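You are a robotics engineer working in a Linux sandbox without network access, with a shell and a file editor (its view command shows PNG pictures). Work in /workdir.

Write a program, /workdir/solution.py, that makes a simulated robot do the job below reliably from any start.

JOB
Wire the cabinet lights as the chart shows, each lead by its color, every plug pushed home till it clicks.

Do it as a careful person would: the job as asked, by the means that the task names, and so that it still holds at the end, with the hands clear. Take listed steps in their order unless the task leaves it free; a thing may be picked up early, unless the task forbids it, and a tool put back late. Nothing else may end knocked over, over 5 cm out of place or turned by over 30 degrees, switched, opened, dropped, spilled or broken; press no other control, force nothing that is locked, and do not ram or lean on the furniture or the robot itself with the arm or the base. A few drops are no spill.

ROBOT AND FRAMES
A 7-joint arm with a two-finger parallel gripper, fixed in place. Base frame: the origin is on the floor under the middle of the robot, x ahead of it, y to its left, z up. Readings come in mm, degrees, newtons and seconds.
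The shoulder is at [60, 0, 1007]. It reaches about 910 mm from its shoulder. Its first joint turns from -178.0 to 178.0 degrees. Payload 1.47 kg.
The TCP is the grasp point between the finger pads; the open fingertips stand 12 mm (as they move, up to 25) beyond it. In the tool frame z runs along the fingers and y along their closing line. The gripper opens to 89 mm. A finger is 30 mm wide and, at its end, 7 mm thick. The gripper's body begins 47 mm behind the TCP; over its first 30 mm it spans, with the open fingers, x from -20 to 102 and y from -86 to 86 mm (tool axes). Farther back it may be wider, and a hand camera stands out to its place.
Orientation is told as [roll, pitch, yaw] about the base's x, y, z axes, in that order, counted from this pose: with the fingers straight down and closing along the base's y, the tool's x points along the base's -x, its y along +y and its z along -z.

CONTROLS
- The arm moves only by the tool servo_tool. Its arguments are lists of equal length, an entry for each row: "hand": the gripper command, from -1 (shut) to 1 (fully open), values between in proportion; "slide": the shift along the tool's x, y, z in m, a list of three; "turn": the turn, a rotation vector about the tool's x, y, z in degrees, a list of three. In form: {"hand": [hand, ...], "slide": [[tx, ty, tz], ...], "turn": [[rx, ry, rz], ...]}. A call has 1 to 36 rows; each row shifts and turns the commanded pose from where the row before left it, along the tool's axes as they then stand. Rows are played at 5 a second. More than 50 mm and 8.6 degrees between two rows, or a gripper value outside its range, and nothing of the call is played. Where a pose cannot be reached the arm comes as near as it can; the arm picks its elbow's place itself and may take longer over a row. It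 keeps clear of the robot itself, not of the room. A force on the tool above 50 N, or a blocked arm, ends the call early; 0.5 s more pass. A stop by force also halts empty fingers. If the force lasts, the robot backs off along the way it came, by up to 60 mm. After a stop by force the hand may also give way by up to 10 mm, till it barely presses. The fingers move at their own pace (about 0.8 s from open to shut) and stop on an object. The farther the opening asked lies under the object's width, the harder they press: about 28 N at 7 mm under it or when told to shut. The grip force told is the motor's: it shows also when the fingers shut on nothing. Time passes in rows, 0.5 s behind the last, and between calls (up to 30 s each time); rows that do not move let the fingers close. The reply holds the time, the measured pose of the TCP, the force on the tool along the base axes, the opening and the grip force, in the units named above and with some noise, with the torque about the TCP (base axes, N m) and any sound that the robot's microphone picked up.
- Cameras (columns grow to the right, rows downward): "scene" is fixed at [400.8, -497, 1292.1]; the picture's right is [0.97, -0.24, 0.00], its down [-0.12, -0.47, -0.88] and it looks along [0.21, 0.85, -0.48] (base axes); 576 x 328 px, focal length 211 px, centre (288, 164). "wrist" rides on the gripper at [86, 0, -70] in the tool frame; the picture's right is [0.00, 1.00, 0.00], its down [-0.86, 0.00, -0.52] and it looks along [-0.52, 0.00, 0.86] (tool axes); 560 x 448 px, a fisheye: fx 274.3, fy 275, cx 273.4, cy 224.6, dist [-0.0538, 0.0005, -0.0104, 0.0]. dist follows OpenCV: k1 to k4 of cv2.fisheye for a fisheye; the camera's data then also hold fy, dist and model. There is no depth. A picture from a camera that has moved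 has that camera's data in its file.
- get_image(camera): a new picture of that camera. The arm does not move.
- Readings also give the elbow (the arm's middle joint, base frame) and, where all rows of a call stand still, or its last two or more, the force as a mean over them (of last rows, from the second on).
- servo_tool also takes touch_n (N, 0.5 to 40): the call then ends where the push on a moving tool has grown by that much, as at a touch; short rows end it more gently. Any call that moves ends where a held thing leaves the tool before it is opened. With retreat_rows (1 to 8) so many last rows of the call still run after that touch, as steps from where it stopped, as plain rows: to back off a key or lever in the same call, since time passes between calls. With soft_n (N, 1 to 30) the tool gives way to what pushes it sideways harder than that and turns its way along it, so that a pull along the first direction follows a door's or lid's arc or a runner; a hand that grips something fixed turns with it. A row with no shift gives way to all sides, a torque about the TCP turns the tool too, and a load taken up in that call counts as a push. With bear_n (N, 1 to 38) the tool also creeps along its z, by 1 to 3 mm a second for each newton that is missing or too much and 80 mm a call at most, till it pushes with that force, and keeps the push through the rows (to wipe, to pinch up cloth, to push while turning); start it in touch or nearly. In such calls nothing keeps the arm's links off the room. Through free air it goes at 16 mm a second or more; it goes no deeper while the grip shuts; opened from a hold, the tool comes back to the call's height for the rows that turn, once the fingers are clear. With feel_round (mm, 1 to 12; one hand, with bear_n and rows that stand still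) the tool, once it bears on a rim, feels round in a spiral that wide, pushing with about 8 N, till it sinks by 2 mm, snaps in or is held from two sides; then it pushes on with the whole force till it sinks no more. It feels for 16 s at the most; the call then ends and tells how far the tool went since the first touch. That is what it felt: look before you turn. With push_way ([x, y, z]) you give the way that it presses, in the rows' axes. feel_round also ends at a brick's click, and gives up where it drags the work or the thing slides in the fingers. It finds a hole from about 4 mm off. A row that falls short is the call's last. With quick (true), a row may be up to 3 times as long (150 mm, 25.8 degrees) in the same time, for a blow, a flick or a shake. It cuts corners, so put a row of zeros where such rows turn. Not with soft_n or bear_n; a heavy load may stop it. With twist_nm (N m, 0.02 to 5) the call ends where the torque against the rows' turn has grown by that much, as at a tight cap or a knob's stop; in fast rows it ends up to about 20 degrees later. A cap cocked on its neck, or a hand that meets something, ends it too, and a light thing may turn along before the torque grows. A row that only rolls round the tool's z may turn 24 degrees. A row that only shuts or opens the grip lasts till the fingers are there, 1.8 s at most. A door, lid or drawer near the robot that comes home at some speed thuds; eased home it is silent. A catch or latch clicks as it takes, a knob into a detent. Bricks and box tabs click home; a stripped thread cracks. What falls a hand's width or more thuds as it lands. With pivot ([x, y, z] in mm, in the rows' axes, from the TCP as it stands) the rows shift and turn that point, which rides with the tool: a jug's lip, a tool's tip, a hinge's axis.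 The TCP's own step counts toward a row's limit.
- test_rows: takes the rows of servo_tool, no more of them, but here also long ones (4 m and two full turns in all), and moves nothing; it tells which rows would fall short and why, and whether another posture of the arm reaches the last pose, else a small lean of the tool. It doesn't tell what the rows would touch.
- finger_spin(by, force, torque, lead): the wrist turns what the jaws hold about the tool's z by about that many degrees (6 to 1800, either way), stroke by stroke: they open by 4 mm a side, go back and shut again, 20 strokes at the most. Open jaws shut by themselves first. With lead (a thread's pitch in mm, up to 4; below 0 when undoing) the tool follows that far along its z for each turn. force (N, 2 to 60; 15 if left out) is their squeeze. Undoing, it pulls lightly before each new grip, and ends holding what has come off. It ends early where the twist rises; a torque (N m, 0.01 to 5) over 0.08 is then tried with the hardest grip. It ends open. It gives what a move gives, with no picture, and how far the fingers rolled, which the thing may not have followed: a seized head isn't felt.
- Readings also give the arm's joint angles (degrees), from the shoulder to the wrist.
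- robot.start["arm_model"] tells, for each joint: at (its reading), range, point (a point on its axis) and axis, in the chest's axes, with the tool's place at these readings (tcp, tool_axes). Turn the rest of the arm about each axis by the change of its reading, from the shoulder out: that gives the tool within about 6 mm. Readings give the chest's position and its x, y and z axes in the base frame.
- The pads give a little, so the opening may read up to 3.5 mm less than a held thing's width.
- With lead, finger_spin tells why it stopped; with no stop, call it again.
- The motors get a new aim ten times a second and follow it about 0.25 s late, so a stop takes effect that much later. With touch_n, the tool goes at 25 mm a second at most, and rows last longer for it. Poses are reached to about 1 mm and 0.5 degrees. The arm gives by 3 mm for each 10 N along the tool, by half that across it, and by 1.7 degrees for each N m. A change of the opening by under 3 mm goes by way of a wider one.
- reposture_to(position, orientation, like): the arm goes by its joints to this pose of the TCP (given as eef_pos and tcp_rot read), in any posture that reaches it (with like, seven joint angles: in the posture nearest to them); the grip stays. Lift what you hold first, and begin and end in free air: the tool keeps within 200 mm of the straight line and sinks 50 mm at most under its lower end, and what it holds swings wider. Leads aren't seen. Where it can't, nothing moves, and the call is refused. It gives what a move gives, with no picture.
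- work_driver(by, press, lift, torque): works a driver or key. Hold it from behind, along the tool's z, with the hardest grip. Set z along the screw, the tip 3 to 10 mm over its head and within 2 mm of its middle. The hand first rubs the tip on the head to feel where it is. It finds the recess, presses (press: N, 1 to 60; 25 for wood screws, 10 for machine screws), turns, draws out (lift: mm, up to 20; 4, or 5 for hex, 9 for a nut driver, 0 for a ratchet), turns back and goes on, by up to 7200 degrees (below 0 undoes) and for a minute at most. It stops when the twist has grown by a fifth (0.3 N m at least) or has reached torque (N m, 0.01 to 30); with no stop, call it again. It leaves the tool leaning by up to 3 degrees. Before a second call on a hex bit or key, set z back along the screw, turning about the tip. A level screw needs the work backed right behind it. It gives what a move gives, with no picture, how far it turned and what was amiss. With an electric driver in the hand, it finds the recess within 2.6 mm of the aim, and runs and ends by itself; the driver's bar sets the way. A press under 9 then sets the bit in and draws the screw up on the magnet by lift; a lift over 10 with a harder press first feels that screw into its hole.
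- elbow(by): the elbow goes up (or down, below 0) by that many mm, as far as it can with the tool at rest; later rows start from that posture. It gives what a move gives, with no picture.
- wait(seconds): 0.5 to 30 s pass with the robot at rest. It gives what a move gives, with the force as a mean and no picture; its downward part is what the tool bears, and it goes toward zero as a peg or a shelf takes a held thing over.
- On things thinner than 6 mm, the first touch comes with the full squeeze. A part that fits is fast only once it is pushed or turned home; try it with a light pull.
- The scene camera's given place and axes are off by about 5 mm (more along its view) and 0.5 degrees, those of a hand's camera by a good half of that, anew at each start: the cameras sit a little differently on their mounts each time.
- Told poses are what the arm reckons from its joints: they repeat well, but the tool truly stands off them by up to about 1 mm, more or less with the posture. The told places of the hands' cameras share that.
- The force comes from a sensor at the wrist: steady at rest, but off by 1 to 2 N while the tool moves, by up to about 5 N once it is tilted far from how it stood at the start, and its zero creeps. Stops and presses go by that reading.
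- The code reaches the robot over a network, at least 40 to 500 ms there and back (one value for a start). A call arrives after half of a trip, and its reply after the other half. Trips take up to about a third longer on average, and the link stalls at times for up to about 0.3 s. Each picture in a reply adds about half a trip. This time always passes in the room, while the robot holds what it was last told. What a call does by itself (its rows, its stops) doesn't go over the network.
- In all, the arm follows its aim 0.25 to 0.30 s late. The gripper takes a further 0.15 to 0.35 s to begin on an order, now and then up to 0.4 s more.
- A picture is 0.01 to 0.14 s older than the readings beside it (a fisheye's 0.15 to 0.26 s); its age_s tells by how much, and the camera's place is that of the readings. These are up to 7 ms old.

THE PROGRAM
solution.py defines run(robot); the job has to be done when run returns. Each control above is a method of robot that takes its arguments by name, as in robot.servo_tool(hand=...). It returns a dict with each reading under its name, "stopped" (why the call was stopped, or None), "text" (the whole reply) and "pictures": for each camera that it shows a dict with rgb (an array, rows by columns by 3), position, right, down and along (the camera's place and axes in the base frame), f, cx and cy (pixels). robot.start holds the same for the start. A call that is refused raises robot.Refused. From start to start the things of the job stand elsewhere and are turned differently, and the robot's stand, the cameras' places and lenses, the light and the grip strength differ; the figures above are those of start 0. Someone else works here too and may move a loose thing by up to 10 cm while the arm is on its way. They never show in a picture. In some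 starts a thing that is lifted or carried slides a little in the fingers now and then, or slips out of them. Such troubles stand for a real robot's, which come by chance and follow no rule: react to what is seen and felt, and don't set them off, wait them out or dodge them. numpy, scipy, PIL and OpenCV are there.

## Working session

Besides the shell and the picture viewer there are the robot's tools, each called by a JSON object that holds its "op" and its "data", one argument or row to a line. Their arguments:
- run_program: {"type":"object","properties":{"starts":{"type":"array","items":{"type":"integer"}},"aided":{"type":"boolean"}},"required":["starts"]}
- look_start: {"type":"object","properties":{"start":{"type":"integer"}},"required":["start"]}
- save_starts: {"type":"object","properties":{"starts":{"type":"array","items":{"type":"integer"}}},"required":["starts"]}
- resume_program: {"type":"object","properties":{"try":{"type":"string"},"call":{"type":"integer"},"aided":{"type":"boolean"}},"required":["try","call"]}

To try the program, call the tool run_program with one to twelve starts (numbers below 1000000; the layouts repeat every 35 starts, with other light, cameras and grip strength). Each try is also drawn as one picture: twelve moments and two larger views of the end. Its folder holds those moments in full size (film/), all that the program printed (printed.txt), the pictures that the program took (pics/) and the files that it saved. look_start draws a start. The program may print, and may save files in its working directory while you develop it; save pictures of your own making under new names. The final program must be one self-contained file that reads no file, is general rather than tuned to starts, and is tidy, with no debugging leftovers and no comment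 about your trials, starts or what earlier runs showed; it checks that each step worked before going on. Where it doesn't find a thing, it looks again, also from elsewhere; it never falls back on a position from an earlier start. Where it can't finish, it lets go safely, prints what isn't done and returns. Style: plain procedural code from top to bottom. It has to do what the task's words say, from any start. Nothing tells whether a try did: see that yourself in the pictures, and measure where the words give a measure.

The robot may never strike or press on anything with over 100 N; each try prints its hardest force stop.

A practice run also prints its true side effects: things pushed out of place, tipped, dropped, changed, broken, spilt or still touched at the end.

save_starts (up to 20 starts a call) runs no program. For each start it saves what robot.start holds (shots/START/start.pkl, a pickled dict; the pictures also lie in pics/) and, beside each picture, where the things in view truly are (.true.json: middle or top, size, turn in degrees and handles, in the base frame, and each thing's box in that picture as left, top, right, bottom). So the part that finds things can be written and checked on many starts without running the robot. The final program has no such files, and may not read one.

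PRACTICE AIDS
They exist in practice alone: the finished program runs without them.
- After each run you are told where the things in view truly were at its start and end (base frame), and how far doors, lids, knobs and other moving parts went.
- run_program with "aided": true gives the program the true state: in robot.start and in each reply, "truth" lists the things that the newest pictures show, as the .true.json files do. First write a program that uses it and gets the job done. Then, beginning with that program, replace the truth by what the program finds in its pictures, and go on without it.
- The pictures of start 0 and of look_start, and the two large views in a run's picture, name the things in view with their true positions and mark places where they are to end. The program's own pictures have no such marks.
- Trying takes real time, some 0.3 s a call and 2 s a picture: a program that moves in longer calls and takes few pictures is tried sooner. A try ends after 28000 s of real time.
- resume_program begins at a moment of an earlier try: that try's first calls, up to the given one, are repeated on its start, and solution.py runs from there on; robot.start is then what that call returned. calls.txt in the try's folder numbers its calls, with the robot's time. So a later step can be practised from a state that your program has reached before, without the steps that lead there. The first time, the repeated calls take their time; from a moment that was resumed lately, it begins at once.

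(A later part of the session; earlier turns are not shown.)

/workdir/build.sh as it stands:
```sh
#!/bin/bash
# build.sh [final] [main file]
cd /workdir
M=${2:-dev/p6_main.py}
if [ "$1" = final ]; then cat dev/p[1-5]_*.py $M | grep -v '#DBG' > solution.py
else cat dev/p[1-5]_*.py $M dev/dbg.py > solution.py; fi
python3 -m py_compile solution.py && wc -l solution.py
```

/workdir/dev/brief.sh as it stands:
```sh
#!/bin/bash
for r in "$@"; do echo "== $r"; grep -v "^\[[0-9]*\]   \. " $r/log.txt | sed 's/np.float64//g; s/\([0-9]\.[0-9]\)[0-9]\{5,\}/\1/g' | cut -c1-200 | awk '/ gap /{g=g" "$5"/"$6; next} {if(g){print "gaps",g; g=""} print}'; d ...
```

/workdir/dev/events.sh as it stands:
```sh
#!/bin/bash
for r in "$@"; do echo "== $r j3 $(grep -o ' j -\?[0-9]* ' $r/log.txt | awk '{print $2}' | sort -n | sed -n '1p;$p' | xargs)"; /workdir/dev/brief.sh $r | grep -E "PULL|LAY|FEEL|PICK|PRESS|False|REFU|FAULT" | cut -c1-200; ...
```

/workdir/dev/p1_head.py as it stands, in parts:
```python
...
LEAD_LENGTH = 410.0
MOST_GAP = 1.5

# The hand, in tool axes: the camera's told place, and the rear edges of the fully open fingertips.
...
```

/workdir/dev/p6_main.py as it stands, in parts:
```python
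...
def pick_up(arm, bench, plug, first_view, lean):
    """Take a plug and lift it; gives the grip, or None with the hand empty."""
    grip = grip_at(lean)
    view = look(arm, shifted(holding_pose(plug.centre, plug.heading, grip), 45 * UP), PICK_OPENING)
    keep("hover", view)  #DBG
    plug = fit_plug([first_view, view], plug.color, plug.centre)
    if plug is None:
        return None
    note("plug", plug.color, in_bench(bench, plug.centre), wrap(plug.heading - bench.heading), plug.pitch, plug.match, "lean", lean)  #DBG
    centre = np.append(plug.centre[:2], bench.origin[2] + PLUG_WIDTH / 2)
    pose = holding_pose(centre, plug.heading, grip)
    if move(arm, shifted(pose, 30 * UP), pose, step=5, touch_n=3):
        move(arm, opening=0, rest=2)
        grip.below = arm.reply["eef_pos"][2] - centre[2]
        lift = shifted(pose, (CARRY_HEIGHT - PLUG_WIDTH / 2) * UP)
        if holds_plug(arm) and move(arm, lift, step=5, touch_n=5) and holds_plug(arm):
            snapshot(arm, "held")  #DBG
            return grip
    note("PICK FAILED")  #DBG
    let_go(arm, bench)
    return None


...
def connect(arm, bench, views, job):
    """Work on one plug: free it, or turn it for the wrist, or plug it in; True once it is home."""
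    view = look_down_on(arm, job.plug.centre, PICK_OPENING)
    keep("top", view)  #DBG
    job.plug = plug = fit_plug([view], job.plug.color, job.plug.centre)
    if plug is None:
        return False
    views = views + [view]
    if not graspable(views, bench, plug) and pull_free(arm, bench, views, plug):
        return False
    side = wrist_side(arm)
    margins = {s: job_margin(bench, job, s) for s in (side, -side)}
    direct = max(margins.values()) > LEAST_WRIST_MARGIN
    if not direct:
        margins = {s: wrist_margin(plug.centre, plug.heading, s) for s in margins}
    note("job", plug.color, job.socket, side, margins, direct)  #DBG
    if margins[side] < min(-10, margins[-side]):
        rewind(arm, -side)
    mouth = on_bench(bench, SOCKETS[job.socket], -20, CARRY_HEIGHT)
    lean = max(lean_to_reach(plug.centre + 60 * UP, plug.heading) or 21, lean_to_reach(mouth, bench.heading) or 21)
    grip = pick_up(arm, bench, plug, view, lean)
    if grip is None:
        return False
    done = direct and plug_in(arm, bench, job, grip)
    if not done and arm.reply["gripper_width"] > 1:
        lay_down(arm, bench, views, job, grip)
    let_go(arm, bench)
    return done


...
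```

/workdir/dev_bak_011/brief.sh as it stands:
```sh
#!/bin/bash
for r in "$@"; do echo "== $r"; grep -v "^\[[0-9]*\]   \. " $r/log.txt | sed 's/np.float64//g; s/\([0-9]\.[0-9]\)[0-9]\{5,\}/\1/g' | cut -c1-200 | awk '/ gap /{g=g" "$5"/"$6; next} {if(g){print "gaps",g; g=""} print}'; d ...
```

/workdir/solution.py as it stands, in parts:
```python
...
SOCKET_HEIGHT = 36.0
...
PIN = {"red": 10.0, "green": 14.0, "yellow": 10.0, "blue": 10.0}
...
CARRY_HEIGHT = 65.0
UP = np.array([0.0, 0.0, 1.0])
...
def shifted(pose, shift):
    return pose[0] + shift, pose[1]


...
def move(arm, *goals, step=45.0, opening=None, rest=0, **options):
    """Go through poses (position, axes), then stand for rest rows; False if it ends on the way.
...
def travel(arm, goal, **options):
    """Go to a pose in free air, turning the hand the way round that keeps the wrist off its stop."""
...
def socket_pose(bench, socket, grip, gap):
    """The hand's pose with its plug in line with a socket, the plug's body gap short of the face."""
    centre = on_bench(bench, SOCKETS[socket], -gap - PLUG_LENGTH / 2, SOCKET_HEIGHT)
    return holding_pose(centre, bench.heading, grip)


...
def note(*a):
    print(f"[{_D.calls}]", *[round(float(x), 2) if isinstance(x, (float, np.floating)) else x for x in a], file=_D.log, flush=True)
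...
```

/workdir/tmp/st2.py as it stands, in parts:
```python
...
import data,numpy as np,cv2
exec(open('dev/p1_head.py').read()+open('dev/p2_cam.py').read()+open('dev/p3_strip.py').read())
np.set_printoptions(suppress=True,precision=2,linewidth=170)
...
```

View /workdir/tmp/show.png

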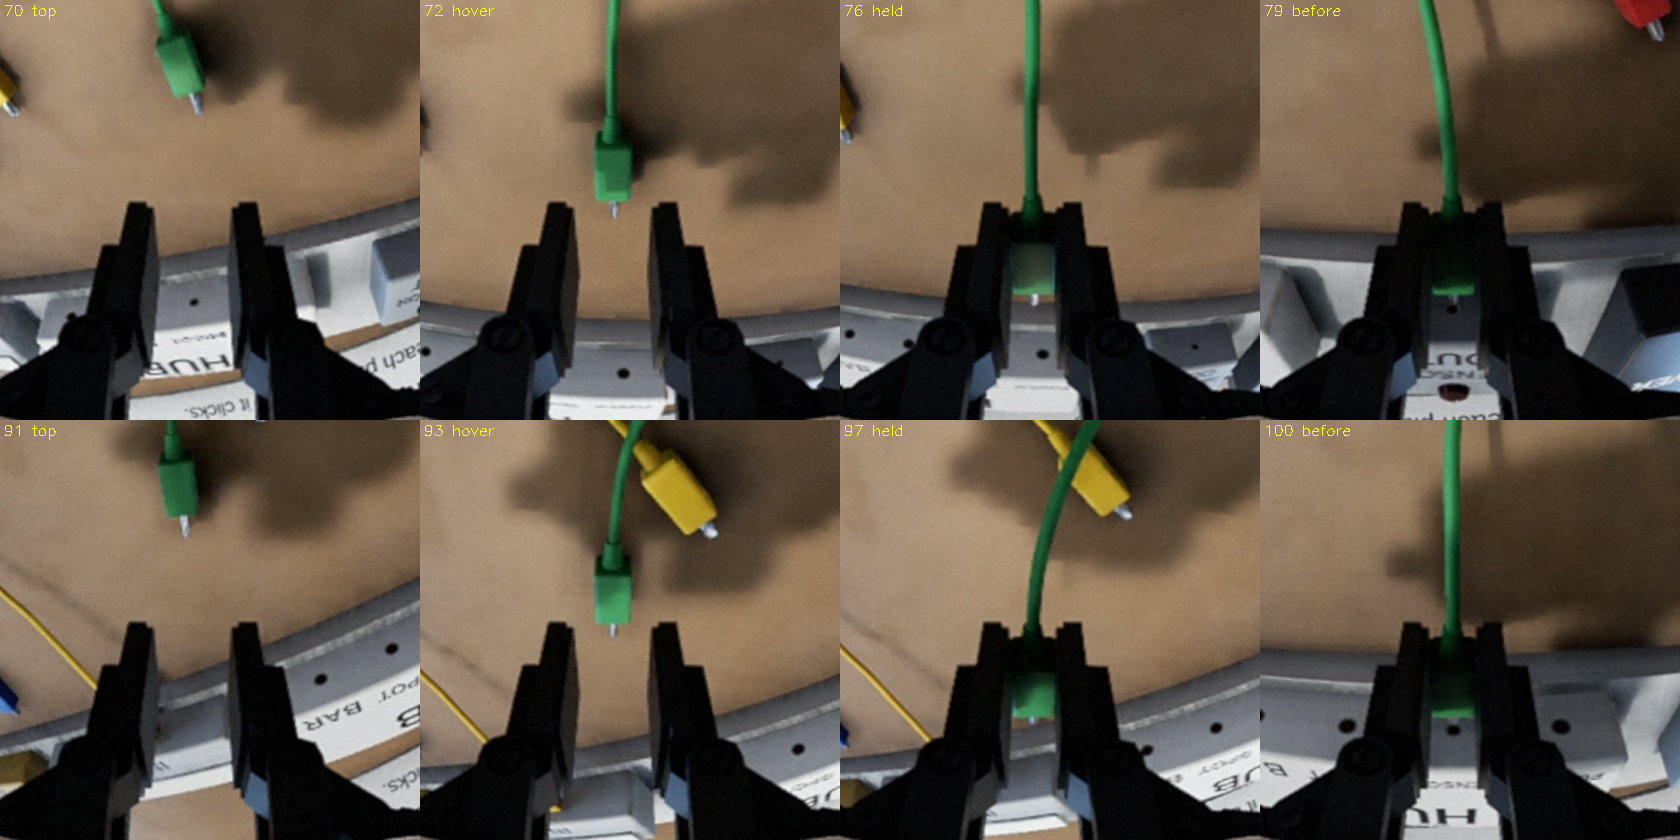

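```bash
cd /workdir && cat > dev/fault.py <<'EOF'

# practice-only faults
_F = SimpleNamespace(k=0, short=False)
_plug_in, _push_home = plug_in, push_home
def _drop(arm):
    move(arm, opening=24, rest=2); move(arm, opening=0, rest=2)
def plug_in(arm, bench, job, grip):
    _F.k += 1
    k = _F.k
    pin = PIN[job.plug.color]
    above = shifted(socket_pose(bench, job.socket, grip, pin + 16), (CARRY_HEIGHT - SOCKET_HEIGHT) * UP)
    before = socket_pose(bench, job.socket, grip, pin + 5)
    if k == 1:
        note("FAULT drop after lift"); _drop(arm); return False
    if k == 3:
        travel(arm, above, step=10, touch_n=5); note("FAULT drop above"); _drop(arm); return False
    if k == 5:
        note("FAULT slide down"); grip = SimpleNamespace(**dict(vars(grip), below=grip.below - 4))
    if k == 7:
        travel(arm, above, step=10, touch_n=5); move(arm, before, step=5, touch_n=5); note("FAULT drop before"); _drop(arm); return False
    if k == 9:
        note("FAULT slide back"); grip = SimpleNamespace(**dict(vars(grip), ahead=grip.ahead + 5))
    if k == 10:
        travel(arm, above, step=10, touch_n=5); move(arm, before, step=5, touch_n=5)
        note("FAULT short"); move(arm, socket_pose(bench, job.socket, grip, 3.5), step=2, rest=1, touch_n=22); return True
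    if k == 11:
        travel(arm, above, step=10, touch_n=5); note("FAULT drop above"); _drop(arm); return False
    return _plug_in(arm, bench, job, grip)
EOF
./build.sh && cat dev/fault.py >> solution.py && python3 -m py_compile solution.py && echo ok
```

```text
912 solution.py
ok
```

{"op": "run_program", "data": {
  "starts": [12,20,29,37,41,44]
}}

```text
start 12: the program ran to its end; ended at 553 s after 329 calls; force stops 0; side effects: none; picture: runs/016_start12/film.png
truly, at the start (base frame, mm): red lead middle [99.0, 541.0, 743.0]; red plug middle [188.0, 625.0, 747.0], turned -79.0 degrees; red plug middle [212.0, 496.0, 747.0], turned -79.0 degrees; green lead middle [301.0, 348.0, 744.0]; green plug middle [329.0, 472.0, 747.0], turned -46.0 degrees; green plug middle [420.0, 375.0, 747.0], turned -44.0 degrees; yellow lead middle [303.0, 346.0, 743.0]; yellow plug middle [384.0, 442.0, 747.0], turned -72.0 degrees; yellow plug middle [419.0, 314.0, 747.0], turned -72.0 degrees; blue lead middle [516.0, 52.0, 743.0]; blue plug middle [551.0, 169.0, 747.0], turned -49.0 degrees; blue plug middle [638.0, 69.0, 747.0], turned -49.0 degrees
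truly, at the end (base frame, mm): red lead middle [278.0, 469.0, 758.0]; red plug middle [270.0, 609.0, 776.0], turned -45.0 degrees; red plug middle [418.0, 461.0, 776.0], turned -45.0 degrees; green lead middle [337.0, 402.0, 756.0]; green plug middle [353.0, 530.0, 776.0], turned -45.0 degrees; green plug middle [448.0, 434.0, 776.0], turned -45.0 degrees; yellow lead middle [452.0, 312.0, 759.0]; yellow plug middle [503.0, 376.0, 776.0], turned -45.0 degrees; blue lead middle [533.0, 251.0, 766.0]; blue plug middle [475.0, 404.0, 776.0], turned -45.0 degrees; blue plug middle [687.0, 192.0, 776.0], turned -45.0 degrees; wiring chart middle [722.0, 566.0, 873.0], turned -43.0 degrees
All eight plugs are home.

start 20: the program ran to its end; ended at 616 s after 384 calls; force stops 0; side effects: none; picture: runs/016_start20/film.png
truly, at the start (base frame, mm): red lead middle [133.0, 537.0, 743.0]; red plug middle [193.0, 644.0, 747.0], turned -62.0 degrees; red plug middle [256.0, 528.0, 747.0], turned -62.0 degrees; green lead middle [261.0, 387.0, 743.0]; green plug middle [302.0, 505.0, 747.0], turned -51.0 degrees; green plug middle [384.0, 401.0, 747.0], turned -51.0 degrees; yellow lead middle [279.0, 315.0, 744.0]; yellow plug middle [344.0, 420.0, 747.0], turned -64.0 degrees; yellow plug middle [401.0, 301.0, 747.0], turned -64.0 degrees; blue lead middle [458.0, 210.0, 743.0]; blue plug middle [544.0, 296.0, 747.0], turned -78.0 degrees; blue plug middle [573.0, 167.0, 747.0], turned -78.0 degrees
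truly, at the end (base frame, mm): red lead middle [243.0, 504.0, 759.0]; red plug middle [234.0, 645.0, 776.0], turned -45.0 degrees; red plug middle [383.0, 496.0, 776.0], turned -45.0 degrees; green lead middle [292.0, 445.0, 757.0]; green plug middle [317.0, 565.0, 776.0], turned -45.0 degrees; green plug middle [413.0, 470.0, 776.0], turned -45.0 degrees; yellow lead middle [432.0, 303.0, 757.0]; yellow plug middle [468.0, 411.0, 777.0], turned -45.0 degrees; yellow plug middle [542.0, 337.0, 776.0], turned -45.0 degrees; blue lead middle [497.0, 286.0, 767.0]; blue plug middle [440.0, 440.0, 776.0], turned -45.0 degrees; blue plug middle [651.0, 227.0, 775.0], turned -45.0 degrees; wiring chart middle [642.0, 609.0, 873.0], turned -41.0 degrees
All eight plugs are home.

start 29: the program ran to its end; ended at 570 s after 348 calls; force stops 0; side effects: none; picture: runs/016_start29/film.png
truly, at the start (base frame, mm): red lead middle [100.0, 439.0, 742.0]; red plug middle [93.0, 561.0, 747.0], turned -29.0 degrees; red plug middle [208.0, 497.0, 747.0], turned -29.0 degrees; green lead middle [316.0, 271.0, 744.0]; green plug middle [343.0, 393.0, 747.0], turned -45.0 degrees; green plug middle [437.0, 300.0, 747.0], turned -45.0 degrees; yellow lead middle [297.0, 388.0, 743.0]; yellow plug middle [374.0, 484.0, 747.0], turned -71.0 degrees; yellow plug middle [416.0, 359.0, 747.0], turned -71.0 degrees; blue lead middle [503.0, 92.0, 743.0]; blue plug middle [537.0, 210.0, 747.0], turned -49.0 degrees; blue plug middle [625.0, 110.0, 747.0], turned -49.0 degrees
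truly, at the end (base frame, mm): red lead middle [242.0, 504.0, 759.0]; red plug middle [234.0, 645.0, 776.0], turned -45.0 degrees; red plug middle [383.0, 496.0, 776.0], turned -45.0 degrees; green lead middle [292.0, 445.0, 757.0]; green plug middle [317.0, 565.0, 776.0], turned -45.0 degrees; green plug middle [413.0, 470.0, 776.0], turned -45.0 degrees; yellow lead middle [428.0, 307.0, 756.0]; yellow plug middle [468.0, 411.0, 776.0], turned -45.0 degrees; yellow plug middle [542.0, 337.0, 776.0], turned -45.0 degrees; blue lead middle [497.0, 285.0, 767.0]; blue plug middle [440.0, 440.0, 776.0], turned -45.0 degrees; blue plug middle [651.0, 227.0, 776.0], turned -45.0 degrees; wiring chart middle [629.0, 684.0, 873.0], turned -42.0 degrees
All eight plugs are home.

start 37: the program ran to its end; ended at 811 s after 397 calls; force stops 0; side effects: none; picture: runs/016_start37/film.png
truly, at the start (base frame, mm): red lead middle [258.0, 451.0, 743.0]; red plug middle [263.0, 573.0, 747.0], turned -35.0 degrees; red plug middle [372.0, 498.0, 747.0], turned -35.0 degrees; green lead middle [380.0, 306.0, 744.0]; green plug middle [365.0, 430.0, 747.0], turned -25.0 degrees; green plug middle [485.0, 374.0, 747.0], turned -25.0 degrees; yellow lead middle [446.0, 229.0, 743.0]; yellow plug middle [409.0, 346.0, 747.0], turned -15.0 degrees; yellow plug middle [537.0, 312.0, 747.0], turned -15.0 degrees; blue lead middle [623.0, 65.0, 743.0]; blue plug middle [660.0, 182.0, 747.0], turned -50.0 degrees; blue plug middle [745.0, 81.0, 747.0], turned -50.0 degrees
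truly, at the end (base frame, mm): red lead middle [350.0, 469.0, 756.0]; red plug middle [341.0, 609.0, 776.0], turned -45.0 degrees; red plug middle [489.0, 461.0, 776.0], turned -45.0 degrees; green lead middle [431.0, 393.0, 760.0]; green plug middle [423.0, 530.0, 776.0], turned -45.0 degrees; green plug middle [519.0, 434.0, 776.0], turned -45.0 degrees; yellow lead middle [527.0, 287.0, 757.0]; yellow plug middle [574.0, 376.0, 776.0], turned -45.0 degrees; yellow plug middle [648.0, 302.0, 776.0], turned -45.0 degrees; blue lead middle [603.0, 250.0, 768.0]; blue plug middle [545.0, 404.0, 777.0], turned -45.0 degrees; blue plug middle [758.0, 192.0, 776.0], turned -45.0 degrees; wiring chart middle [663.0, 657.0, 873.0], turned -51.0 degrees
All eight plugs are home.

start 41: the program ran to its end; ended at 598 s after 346 calls; force stops 0; side effects: none; picture: runs/016_start41/film.png
truly, at the start (base frame, mm): red lead middle [244.0, 506.0, 743.0]; red plug middle [240.0, 628.0, 747.0], turned -30.0 degrees; red plug middle [354.0, 562.0, 747.0], turned -30.0 degrees; green lead middle [417.0, 265.0, 744.0]; green plug middle [444.0, 386.0, 747.0], turned -44.0 degrees; green plug middle [539.0, 294.0, 747.0], turned -44.0 degrees; yellow lead middle [485.0, 229.0, 743.0]; yellow plug middle [503.0, 351.0, 747.0], turned -41.0 degrees; yellow plug middle [602.0, 265.0, 747.0], turned -41.0 degrees; blue lead middle [609.0, 69.0, 743.0]; blue plug middle [658.0, 182.0, 747.0], turned -56.0 degrees; blue plug middle [732.0, 72.0, 747.0], turned -56.0 degrees
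truly, at the end (base frame, mm): red lead middle [349.0, 468.0, 759.0]; red plug middle [341.0, 609.0, 776.0], turned -45.0 degrees; red plug middle [489.0, 461.0, 776.0], turned -45.0 degrees; green lead middle [398.0, 409.0, 757.0]; green plug middle [423.0, 530.0, 776.0], turned -45.0 degrees; green plug middle [519.0, 434.0, 776.0], turned -45.0 degrees; yellow lead middle [540.0, 265.0, 757.0]; yellow plug middle [574.0, 376.0, 777.0], turned -45.0 degrees; yellow plug middle [648.0, 302.0, 776.0], turned -45.0 degrees; blue lead middle [603.0, 250.0, 768.0]; blue plug middle [545.0, 404.0, 777.0], turned -45.0 degrees; blue plug middle [758.0, 192.0, 776.0], turned -45.0 degrees; wiring chart middle [698.0, 633.0, 873.0], turned -57.0 degrees
All eight plugs are home.

start 44: the program ran to its end; ended at 571 s after 335 calls; force stops 0; side effects: none; picture: runs/016_start44/film.png
truly, at the start (base frame, mm): red lead middle [146.0, 411.0, 743.0]; red plug middle [165.0, 532.0, 747.0], turned -41.0 degrees; red plug middle [264.0, 445.0, 747.0], turned -41.0 degrees; green lead middle [333.0, 280.0, 743.0]; green plug middle [341.0, 404.0, 747.0], turned -35.0 degrees; green plug middle [448.0, 328.0, 747.0], turned -35.0 degrees; yellow lead middle [356.0, 136.0, 744.0]; yellow plug middle [417.0, 243.0, 747.0], turned -62.0 degrees; yellow plug middle [478.0, 126.0, 747.0], turned -62.0 degrees; blue lead middle [455.0, 101.0, 743.0]; blue plug middle [465.0, 223.0, 747.0], turned -37.0 degrees; blue plug middle [570.0, 142.0, 747.0], turned -37.0 degrees
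truly, at the end (base frame, mm): red lead middle [278.0, 398.0, 759.0]; red plug middle [270.0, 539.0, 776.0], turned -45.0 degrees; red plug middle [418.0, 390.0, 776.0], turned -45.0 degrees; green lead middle [326.0, 339.0, 757.0]; green plug middle [353.0, 459.0, 776.0], turned -45.0 degrees; green plug middle [448.0, 364.0, 776.0], turned -45.0 degrees; yellow lead middle [469.0, 195.0, 756.0]; yellow plug middle [503.0, 305.0, 776.0], turned -45.0 degrees; yellow plug middle [577.0, 231.0, 776.0], turned -45.0 degrees; blue lead middle [533.0, 181.0, 763.0]; blue plug middle [474.0, 333.0, 776.0], turned -45.0 degrees; blue plug middle [687.0, 121.0, 775.0], turned -45.0 degrees; wiring chart middle [595.0, 563.0, 873.0], turned -42.0 degrees
All eight plugs are home.
```

```bash
cd /workdir && dev/events.sh runs/016_* | cut -c1-170; python3 dev/viz.py e runs/016_*
```

```text
== runs/016_start12 j3 -35 68
[32] FAULT drop after lift
[75] FAULT drop above
[117] FAULT slide down
[121] depth [  0.1 -13.6  -2.3] False
[121] FEEL
[162] FAULT drop before
[206] FAULT slide back
[229] FAULT short
[241] PULL FREE red 40.0 [-72.8 -62.4   3. ] [-88.6 -99.2   3. ] 156.78
[269] FAULT drop above
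[307] PRESS AGAIN hub SPOT 4.75
[121]   . servo 16 {'touch_n': 22} t=193.5 [-19.9 -33.4  53.3] [0.1, -2.1, 45.1] F [-0.1 -2.8 -0.2] w 14.0 27.9 j 29 -162 {'stopped': 'row 10: the force on the tool chang
== runs/016_start20 j3 -60 45
[32] FAULT drop after lift
[75] FAULT drop above
[117] FAULT slide down
[121] depth [ 0.5 -9.1 -0.3] False
[121] FEEL
[162] FAULT drop before
[206] FAULT slide back
[229] FAULT short
[257] PULL FREE red 40.0 [-256.5  -57.4    3. ] [-242.6  -94.9    3. ] -159.65
[285] FAULT drop above
[300] PULL FREE red 40.0 [-240.8  -64.1    3. ] [-226.8 -101.6    3. ] 20.41
[323] PRESS AGAIN hub SPOT 3.75
[121]   . servo 13 {'touch_n': 22} t=193.8 [ 60.5 -28.9  54.9] [0.1, -2.2, 45.0] F [-0.1 -4.2  1.3] w 13.9 27.0 j 12 -174 {'stopped': 'row 9: the force on the tool change
== runs/016_start29 j3 -44 56
[32] FAULT drop after lift
[75] FAULT drop above
[117] FAULT slide down
[121] depth [ 0.2 -8.3 -0.4] False
[121] FEEL
[133] PULL FREE yellow 148.0 [  20.3 -150.9    3. ] [ 145.2 -230.3    3. ] -122.42
[181] FAULT drop before
[225] FAULT slide back
[248] FAULT short
[260] PULL FREE red 40.0 [-71.9 -62.7   3. ] [ -85.9 -100.2    3. ] 159.41
[288] FAULT drop above
[326] PRESS AGAIN hub SPOT 4.75
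[121]   . servo 13 {'touch_n': 22} t=195.8 [165.2 -28.1  55. ] [0.1, -2.3, 44.9] F [-0.4 -1.9 -0.6] w 14.0 28.1 j 34 -174 {'stopped': 'row 9: the force on the tool change
== runs/016_start37 j3 -50 29
[32] FAULT drop after lift
[77] FAULT drop above
[119] FAULT slide down
[123] depth [  0.4 -10.9   0.2] False
[123] FEEL
[164] FAULT drop before
[210] FAULT slide back
[214] depth [-0.1 -0.5 -0.5] False
[214] FEEL
[216] LAY DOWN [120. -70.   8.] 0.0
[240] FAULT short
[259] FAULT drop above
[274] PULL FREE green 52.0 [ -85.6 -157.8    3. ] [ -50.2 -196.     3. ] 42.78
[314] PULL FREE blue 52.0 [ 63.9 -93.5   3. ] [ 106.1 -123.9    3. ] 54.16
[333] PULL FREE blue 46.0 [  67.9 -101.3    3. ] [ 108.7 -122.5    3. ] 62.52
[371] PRESS AGAIN hub POWER 4.75
[123]   . servo 13 {'touch_n': 22} t=239.1 [165.4 -30.7  55. ] [0.2, -2.1, 45.3] F [ 0.3 -2.8  0.3] w 14.1 26.4 j 3 162 {'stopped': 'row 8: the force on the tool changed 
[214]   . servo 13 {'touch_n': 22} t=440.8 [ 19.9 -25.3  58.5] [0.0, -1.6, 45.1] F [ 0.3 -1.7  0.5] w 14.1 27.1 j -5 172 {'stopped': 'row 13: the force on the tool change
== runs/016_start41 j3 -63 32
[32] FAULT drop after lift
[79] FAULT drop above
[123] FAULT slide down
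[127] depth [ -0.2 -11.6  -0.2] False
[127] FEEL
[168] FAULT drop before
[193] depth [ 0.3 -7.6  1.3] False
[193] FEEL
[195] LAY DOWN [120. -70.   8.] 0.0
[219] FAULT slide back
[242] FAULT short
[261] FAULT drop above
[316] PRESS AGAIN driver OUT 4.25
[127]   . servo 13 {'touch_n': 22} t=212.8 [ 59.8 -31.4  55.4] [-0.1, -2.5, 45.3] F [-0.3 -2.5  0.6] w 14.0 28.2 j 2 171 {'stopped': 'row 8: the force on the tool changed
[193]   . servo 14 {'touch_n': 22} t=331.1 [ 20.3 -27.4  61. ] [0.1, -2.5, 44.9] F [-0.1 -2.   2.7] w 14.0 28.2 j -4 172 {'stopped': 'row 10: the force on the tool change
== runs/016_start44 j3 -41 44
[32] FAULT drop after lift
[75] FAULT drop above
[119] FAULT slide down
[123] depth [  0.8 -12.6  -3.2] False
[123] FEEL
[166] FAULT drop before
[210] FAULT slide back
[233] FAULT short
[245] PULL FREE red 40.0 [-76.8 -62.9   3. ] [ -91.  -100.3    3. ] 159.28
[273] FAULT drop above
[317] PRESS AGAIN spot IN 5.0
[123]   . servo 16 {'touch_n': 22} t=196.2 [-19.2 -32.4  52.4] [0.0, -1.4, 44.8] F [ 0.2 -1.8  0.4] w 14.0 27.9 j -9 174 {'stopped': 'row 11: the force on the tool change
```

View /workdir/tmp/show.png

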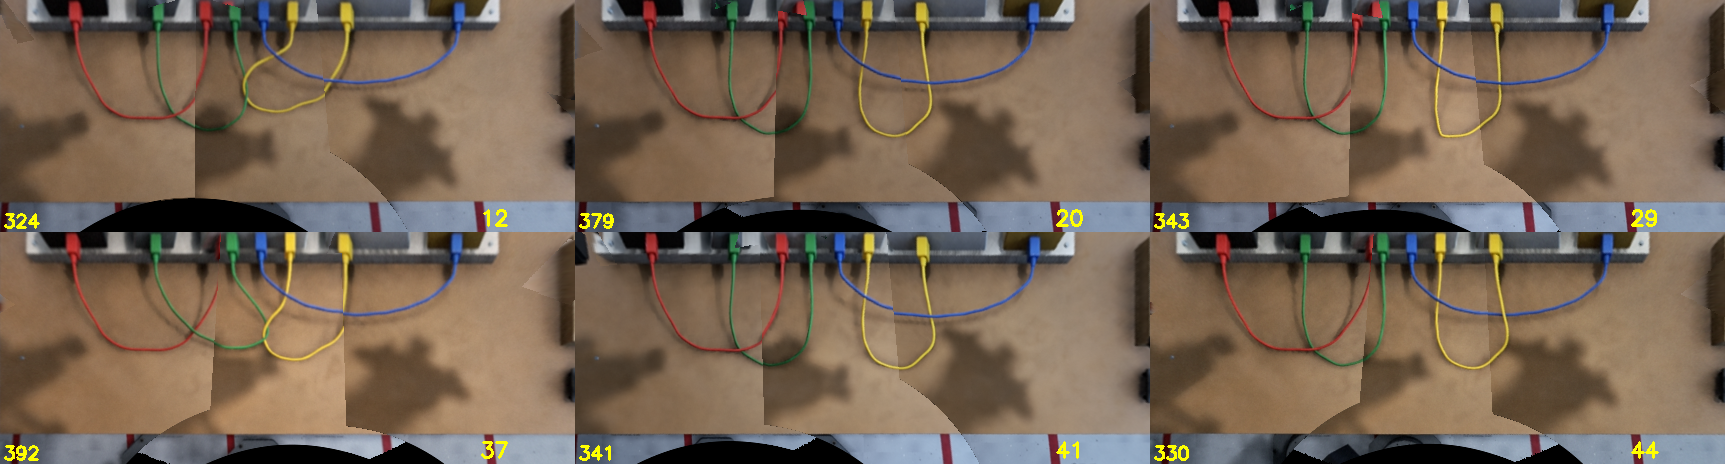

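```bash
cd /workdir && awk -F'[][]' '$2>=200 && $2<=220' runs/016_start37/log.txt | cut -c1-250;  awk -F'[][]' '$2>=180 && $2<=197' runs/016_start41/log.txt | cut -c1-250; python3 dev/viz.py v runs/016_start37 top,hover,held,before 200,240 140,120,420,400 1.4; cp tmp/show.png tmp/a.png;  python3 dev/viz.py v runs/016_start41 top,hover,held,before 180,225 140,120,420,400 1.4
```

```text
[200] survey b(22,-55,68,0.74) g(-122,-122,42,0.83) r(-169,-69,9,0.84)
[200] jobs hub POWER:1.0 sensor OUT:1.3 hub SPOT:0.7
[201]   . servo 9  t=409.4 [ 23.2 -29.9 107.2] [0.1, -3.3, 27.4] F [0.4 0.1 0.1] w 21.8 0.0 j -11 -172 
[202] job blue hub SPOT 1 {1: np.float64(-69.47393209694519), -1: np.float64(5.279243374562711)} True
[203]   . servo 5  t=412.3 [   6.6 -204.9  192.4] [0.0, -3.0, 27.4] F [0.2 0.5 0. ] w 21.8 0.0 j -12 -166 
[204]   . repos 0  t=419.7 [   6.1 -204.6  191.7] [-0.2, -0.1, 59.4] F [-0.1  0.4  0.1] w 21.8 0.1 j 18 159 
[205]   . servo 9  t=422.4 [ 27.  -60.4  74.6] [0.3, -2.9, 108.8] F [ 0.4  0.1 -0.1] w 21.8 0.1 j 23 117 
[206] plug blue [ 20.5 -58.3  11.3] 52.07 -22.25 0.85 lean 3
[207]   . servo 9 {'touch_n': 3} t=426.1 [ 25.2 -62.9  29.8] [0.2, -2.9, 97.1] F [0.1 0.3 0.1] w 21.8 0.0 j 18 129 
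[208]   . servo 2  t=428.1 [ 25.3 -63.   30. ] [0.2, -2.9, 97.1] F [ 0.1 -0.   0.3] w 14.1 26.6 j 18 129 
[209]   . servo 12 {'touch_n': 5} t=431.4 [ 26.5 -62.6  89.2] [0.2, -2.9, 97.1] F [ 0.1  0.4 -0.1] w 14.1 27.2 j 20 127 
[210] FAULT slide back
[211]   . servo 7 {'touch_n': 5} t=434.4 [ 20.8 -51.1  88.6] [0.2, -3.3, 44.9] F [ 0.3  0.3 -0.2] w 14.1 26.6 j 3 175 
[212]   . servo 7 {'touch_n': 5} t=436.7 [ 20.4 -39.7  58.5] [0.2, -3.3, 45.0] F [ 0.4  0.1 -0.2] w 14.1 26.8 j -3 172 
[214]   . servo 13 {'touch_n': 22} t=440.8 [ 19.9 -25.3  58.5] [0.0, -1.6, 45.1] F [ 0.3 -1.7  0.5] w 14.1 27.1 j -5 172 {'stopped': 'row 13: the force on the tool changed by as much as was asked; the com'}
[214] depth [-0.1 -0.5 -0.5] False
[214] FEEL
[215]   . servo 3 {'bear_n': 22, 'feel_round': 6} t=458.3 [ 21.1 -20.2  65.9] [1.1, 4.1, 45.5] F [-1.6 -8.9  0.5] w 14.1 26.9 j -5 171 {'the tool wen': [4.2, 2.8, 7.4]}
[216]   . servo 8  t=460.8 [ 22.7 -51.9  61.6] [-0.2, -3.9, 44.8] F [ 0.5  0.4 -0.1] w 14.1 26.6 j -6 171 
[216] LAY DOWN [120. -70.   8.] 0.0
[217]   . servo 6 {'touch_n': 5} t=463.0 [ 22.1 -51.1  90.5] [-0.2, -3.9, 44.8] F [ 0.3  0.1 -0.1] w 14.1 27.2 j -6 171 
[218]   . servo 11 {'touch_n': 5} t=468.1 [120.2 -75.7  89.3] [0.1, -3.6, 44.8] F [0.1 0.3 0. ] w 14.1 26.5 j -8 160 
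[219]   . servo 12 {'touch_n': 3} t=471.4 [120.5 -76.1  31.6] [0.1, -3.6, 44.7] F [ 0.3  0.4 -0.2] w 14.1 27.1 j -7 159 
[220]   . servo 1  t=472.5 [120.5 -76.1  31.9] [0.1, -3.6, 44.7] F [ 0.2  0.4 -0.1] w 14.1 26.5 j -7 159 
[180]   . servo 8  t=309.7 [ 370.3 -189.2  189.9] [-0.1, -3.3, 15.1] F [ 0.   0.1 -0.1] w 88.3 0.1 j 3 168 
[181] survey b(20,-63,67,0.79) g(-148,-31,9,0.79) r(-226,-37,14,0.79)
[181] jobs driver OUT:0.7 sensor OUT:0.8 hub SPOT:0.5
[182]   . servo 11  t=313.2 [ 23.3 -37.8 107.3] [0.0, -2.8, 51.2] F [-0.2  0.2 -0.5] w 21.6 0.2 j 16 174 
[183] job blue hub SPOT -1 {-1: np.float64(5.444294404769039), 1: np.float64(-60.825826157226125)} True
[184]   . servo 9  t=316.0 [ 25.7 -66.7  75.6] [-0.3, -2.9, 100.3] F [ 0.1  0.2 -0.4] w 21.6 0.1 j 26 128 
[185] plug blue [ 20.6 -65.7  13.1] 50.07 -19.02 0.86 lean 3
[186]   . servo 10 {'touch_n': 3} t=319.1 [ 25.5 -69.5  30.7] [0.2, -3.1, 95.2] F [-0.4  0.4 -0.3] w 21.6 0.0 j 23 133 
[187]   . servo 2  t=320.5 [ 25.5 -69.6  30.7] [0.2, -3.1, 95.2] F [-0.2  0.1 -0.2] w 14.0 27.7 j 23 133 
[188]   . servo 12 {'touch_n': 5} t=323.5 [ 26.4 -70.4  88. ] [0.1, -3.1, 95.2] F [ 0.   0.4 -0.4] w 14.0 27.6 j 25 131 
[190]   . servo 7 {'touch_n': 5} t=326.4 [ 21.3 -45.2  88.8] [-0.2, -3.0, 45.3] F [-0.1  0.2 -0.3] w 14.0 27.9 j 3 175 
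[191]   . servo 7 {'touch_n': 5} t=328.3 [ 20.2 -35.2  60.2] [-0.2, -3.0, 45.3] F [ 0.   0.  -0.1] w 14.0 27.5 j -4 172 
[193]   . servo 14 {'touch_n': 22} t=331.1 [ 20.3 -27.4  61. ] [0.1, -2.5, 44.9] F [-0.1 -2.   2.7] w 14.0 28.2 j -4 172 {'stopped': 'row 10: the force on the tool changed by as much as was asked; the com'}
[193] depth [ 0.3 -7.6  1.3] False
[193] FEEL
[194]   . servo 3 {'bear_n': 22, 'feel_round': 6} t=348.1 [ 20.8 -22.2  66.5] [1.3, 5.6, 45.9] F [ -5.6 -11.4   4.2] w 14.0 28.0 j -4 171 {'the tool wen': [4.0, 3.5, 5.5]}
[195]   . servo 6  t=350.7 [ 23.7 -45.8  57.8] [-0.5, -3.2, 44.9] F [ 0.   0.3 -0.3] w 14.0 27.9 j -5 172 
[195] LAY DOWN [120. -70.   8.] 0.0
[196]   . servo 7 {'touch_n': 5} t=352.7 [ 24.  -46.8  88.6] [-0.5, -3.2, 44.8] F [ 0.   0.  -0.7] w 14.0 27.6 j -6 172 
[197]   . servo 11 {'touch_n': 5} t=357.3 [120.3 -76.7  89. ] [0.2, -3.4, 44.8] F [-0.2  0.4 -0.4] w 14.0 28.2 j -7 160 
```

View /workdir/tmp/a.png

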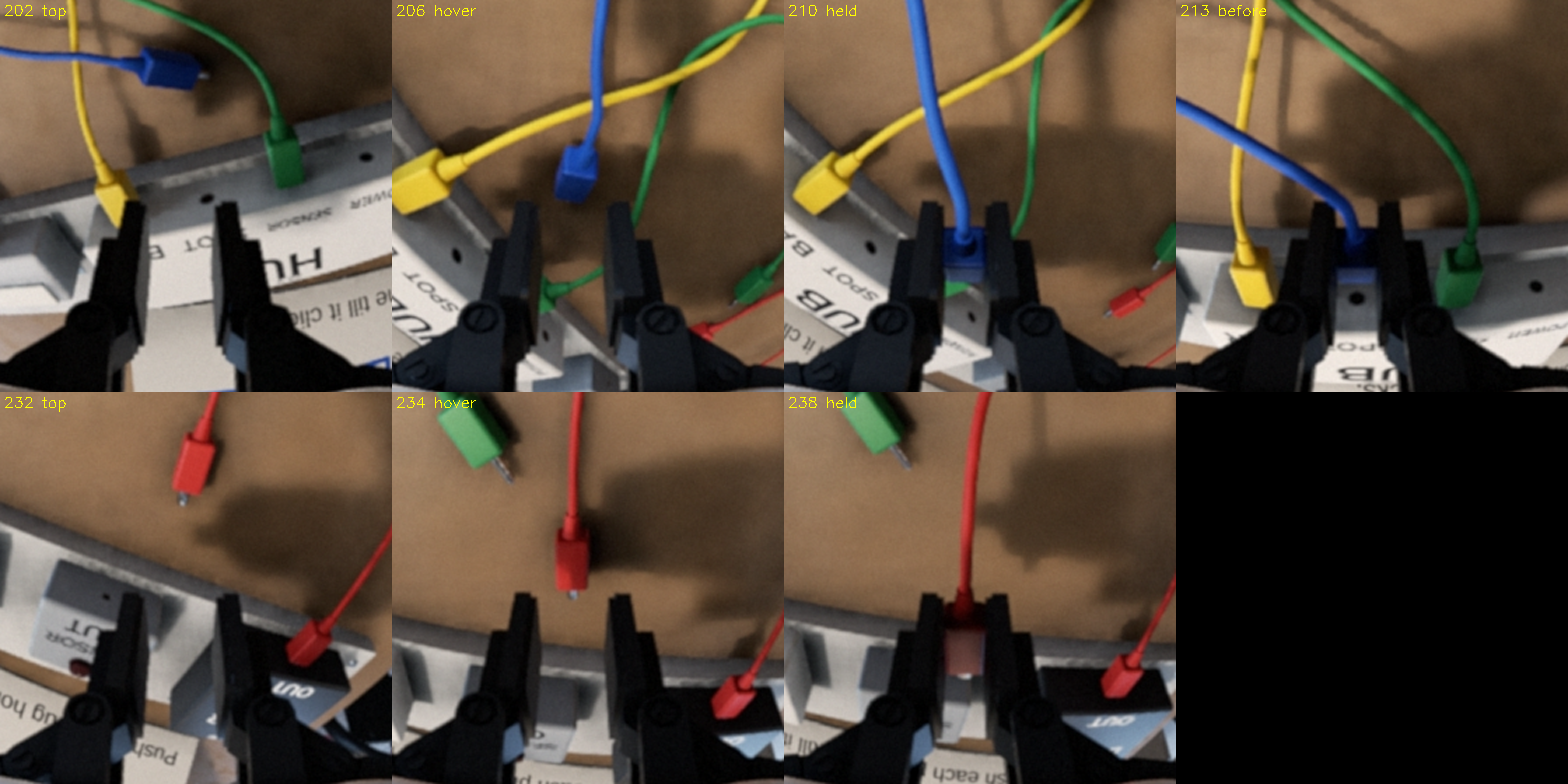

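View /workdir/tmp/show.png

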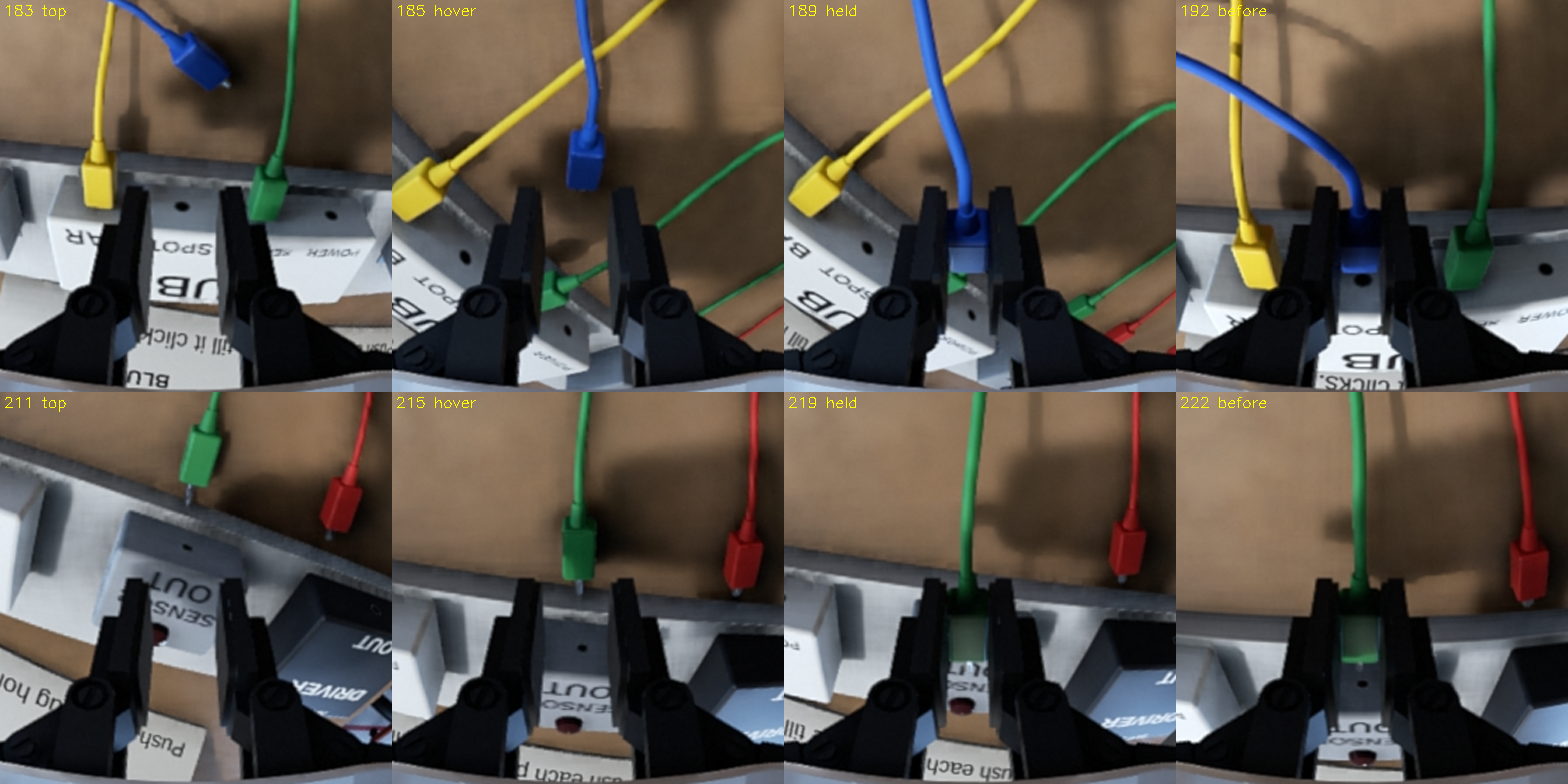

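```bash
cd /workdir && python3 dev/viz.py v runs/016_start41 chart 0,400 40,0,520,330 1.75
```

```text
(no output)
```

View /workdir/tmp/show.png

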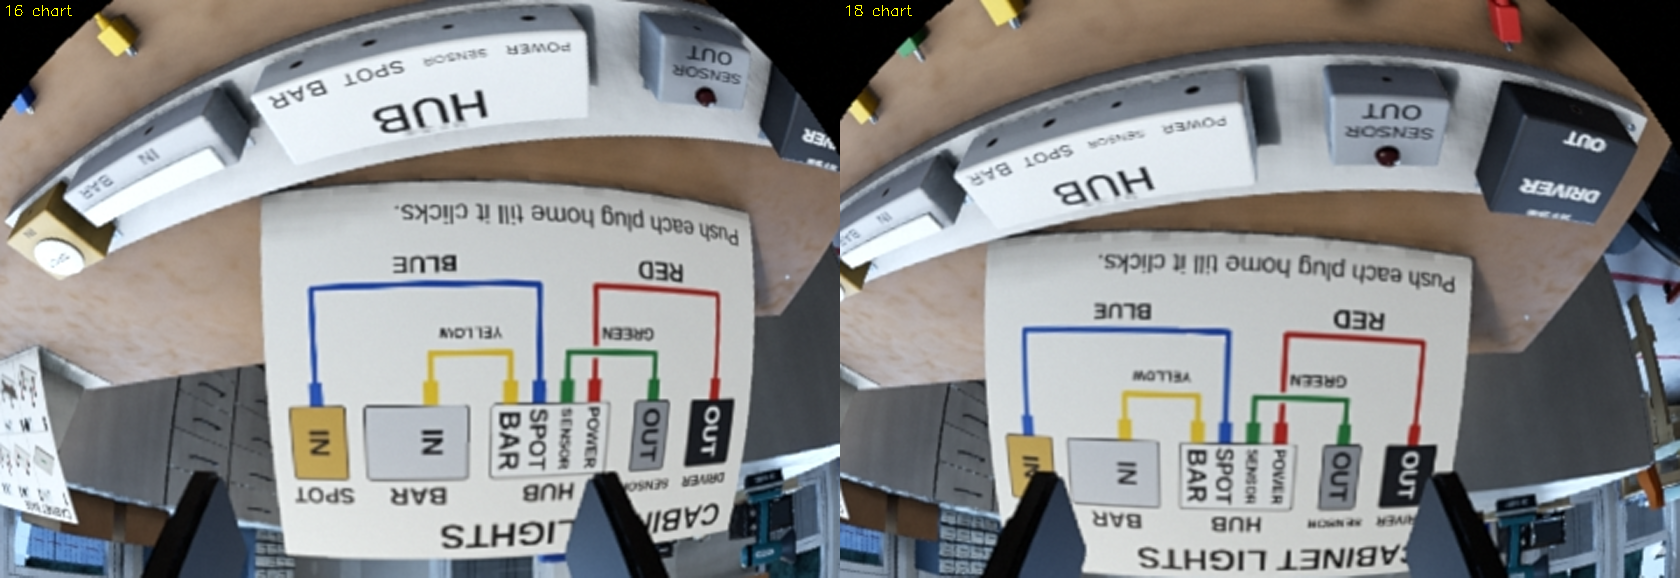

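```bash
cd /workdir && cp -r dev dev_bak_016 && python3 - <<'EOF'
import re
def sub(f,a,b):
    s=open(f).read(); assert s.count(a)==1,(f,a,s.count(a)); open(f,'w').write(s.replace(a,b))
sub('dev/p1_head.py','MOST_GAP = 1.5\n','''
# A plug goes in only if it is held fairly level, and is home once its body is this near the face.
MOST_PITCH = 17.0
MOST_GAP = 1.5
''')
sub('dev/p6_main.py','''        grip.below = arm.reply["eef_pos"][2] - centre[2]
''','''        grip.below = arm.reply["eef_pos"][2] - centre[2]
        grip.level = abs(plug.pitch) < MOST_PITCH
''')
sub('dev/p6_main.py','done = direct and plug_in(arm, bench, job, grip)','done = direct and grip.level and plug_in(arm, bench, job, grip)')
sub('dev/p6_main.py','"""Work on one plug: free it, or turn it for the wrist, or plug it in; True once it is home."""','"""Work on one plug: free it, or lay it better for the hand, or plug it in; True once it is home."""')
EOF
./build.sh && cat dev/fault.py >> solution.py && python3 -m py_compile solution.py && echo ok
```

```text
916 solution.py
ok
```

{"op": "run_program", "data": {
  "starts": [37,41,33]
}}

```text
start 37: the program ran to its end; ended at 707 s after 353 calls; force stops 0; side effects: none; picture: runs/017_start37/film.png
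truly, at the start (base frame, mm): red lead middle [258.0, 451.0, 743.0]; red plug middle [263.0, 573.0, 747.0], turned -35.0 degrees; red plug middle [372.0, 498.0, 747.0], turned -35.0 degrees; green lead middle [380.0, 306.0, 744.0]; green plug middle [365.0, 430.0, 747.0], turned -25.0 degrees; green plug middle [485.0, 374.0, 747.0], turned -25.0 degrees; yellow lead middle [446.0, 229.0, 743.0]; yellow plug middle [409.0, 346.0, 747.0], turned -15.0 degrees; yellow plug middle [537.0, 312.0, 747.0], turned -15.0 degrees; blue lead middle [623.0, 65.0, 743.0]; blue plug middle [660.0, 182.0, 747.0], turned -50.0 degrees; blue plug middle [745.0, 81.0, 747.0], turned -50.0 degrees
truly, at the end (base frame, mm): red lead middle [350.0, 469.0, 756.0]; red plug middle [341.0, 609.0, 776.0], turned -45.0 degrees; red plug middle [489.0, 461.0, 776.0], turned -45.0 degrees; green lead middle [432.0, 393.0, 762.0]; green plug middle [423.0, 529.0, 776.0], turned -45.0 degrees; green plug middle [519.0, 434.0, 776.0], turned -45.0 degrees; yellow lead middle [527.0, 286.0, 757.0]; yellow plug middle [574.0, 376.0, 776.0], turned -45.0 degrees; yellow plug middle [648.0, 302.0, 776.0], turned -45.0 degrees; blue lead middle [603.0, 250.0, 768.0]; blue plug middle [545.0, 404.0, 777.0], turned -45.0 degrees; blue plug middle [758.0, 192.0, 776.0], turned -45.0 degrees; wiring chart middle [663.0, 657.0, 873.0], turned -51.0 degrees
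All eight plugs are home.

start 41: the program ran to its end; ended at 636 s after 376 calls; force stops 0; side effects: none; picture: runs/017_start41/film.png
truly, at the start (base frame, mm): red lead middle [244.0, 506.0, 743.0]; red plug middle [240.0, 628.0, 747.0], turned -30.0 degrees; red plug middle [354.0, 562.0, 747.0], turned -30.0 degrees; green lead middle [417.0, 265.0, 744.0]; green plug middle [444.0, 386.0, 747.0], turned -44.0 degrees; green plug middle [539.0, 294.0, 747.0], turned -44.0 degrees; yellow lead middle [485.0, 229.0, 743.0]; yellow plug middle [503.0, 351.0, 747.0], turned -41.0 degrees; yellow plug middle [602.0, 265.0, 747.0], turned -41.0 degrees; blue lead middle [609.0, 69.0, 743.0]; blue plug middle [658.0, 182.0, 747.0], turned -56.0 degrees; blue plug middle [732.0, 72.0, 747.0], turned -56.0 degrees
truly, at the end (base frame, mm): red lead middle [349.0, 469.0, 759.0]; red plug middle [341.0, 609.0, 776.0], turned -45.0 degrees; red plug middle [489.0, 461.0, 776.0], turned -45.0 degrees; green lead middle [399.0, 408.0, 757.0]; green plug middle [423.0, 530.0, 776.0], turned -45.0 degrees; green plug middle [519.0, 434.0, 776.0], turned -45.0 degrees; yellow lead middle [540.0, 265.0, 756.0]; yellow plug middle [574.0, 376.0, 776.0], turned -45.0 degrees; yellow plug middle [648.0, 302.0, 776.0], turned -45.0 degrees; blue lead middle [603.0, 250.0, 767.0]; blue plug middle [546.0, 404.0, 776.0], turned -45.0 degrees; blue plug middle [758.0, 192.0, 776.0], turned -45.0 degrees; wiring chart middle [698.0, 633.0, 873.0], turned -57.0 degrees
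All eight plugs are home.

start 33: the program ran to its end; ended at 772 s after 368 calls; force stops 0; side effects: none; picture: runs/017_start33/film.png
truly, at the start (base frame, mm): red lead middle [267.0, 370.0, 743.0]; red plug middle [220.0, 484.0, 747.0], turned -10.0 degrees; red plug middle [350.0, 461.0, 747.0], turned -10.0 degrees; green lead middle [432.0, 220.0, 744.0]; green plug middle [455.0, 342.0, 747.0], turned -43.0 degrees; green plug middle [552.0, 253.0, 747.0], turned -43.0 degrees; yellow lead middle [524.0, 141.0, 743.0]; yellow plug middle [503.0, 262.0, 747.0], turned -24.0 degrees; yellow plug middle [625.0, 210.0, 747.0], turned -23.0 degrees; blue lead middle [683.0, 56.0, 743.0]; blue plug middle [729.0, 169.0, 747.0], turned -55.0 degrees; blue plug middle [806.0, 62.0, 747.0], turned -55.0 degrees
truly, at the end (base frame, mm): red lead middle [384.0, 433.0, 760.0]; red plug middle [376.0, 574.0, 776.0], turned -45.0 degrees; red plug middle [524.0, 425.0, 776.0], turned -45.0 degrees; green lead middle [433.0, 375.0, 757.0]; green plug middle [459.0, 494.0, 776.0], turned -45.0 degrees; green plug middle [554.0, 399.0, 776.0], turned -45.0 degrees; yellow lead middle [575.0, 230.0, 757.0]; yellow plug middle [609.0, 341.0, 776.0], turned -45.0 degrees; yellow plug middle [684.0, 266.0, 776.0], turned -45.0 degrees; blue lead middle [639.0, 215.0, 768.0]; blue plug middle [581.0, 369.0, 777.0], turned -45.0 degrees; blue plug middle [793.0, 157.0, 776.0], turned -45.0 degrees; wiring chart middle [726.0, 636.0, 873.0], turned -33.0 degrees
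All eight plugs are home.
```

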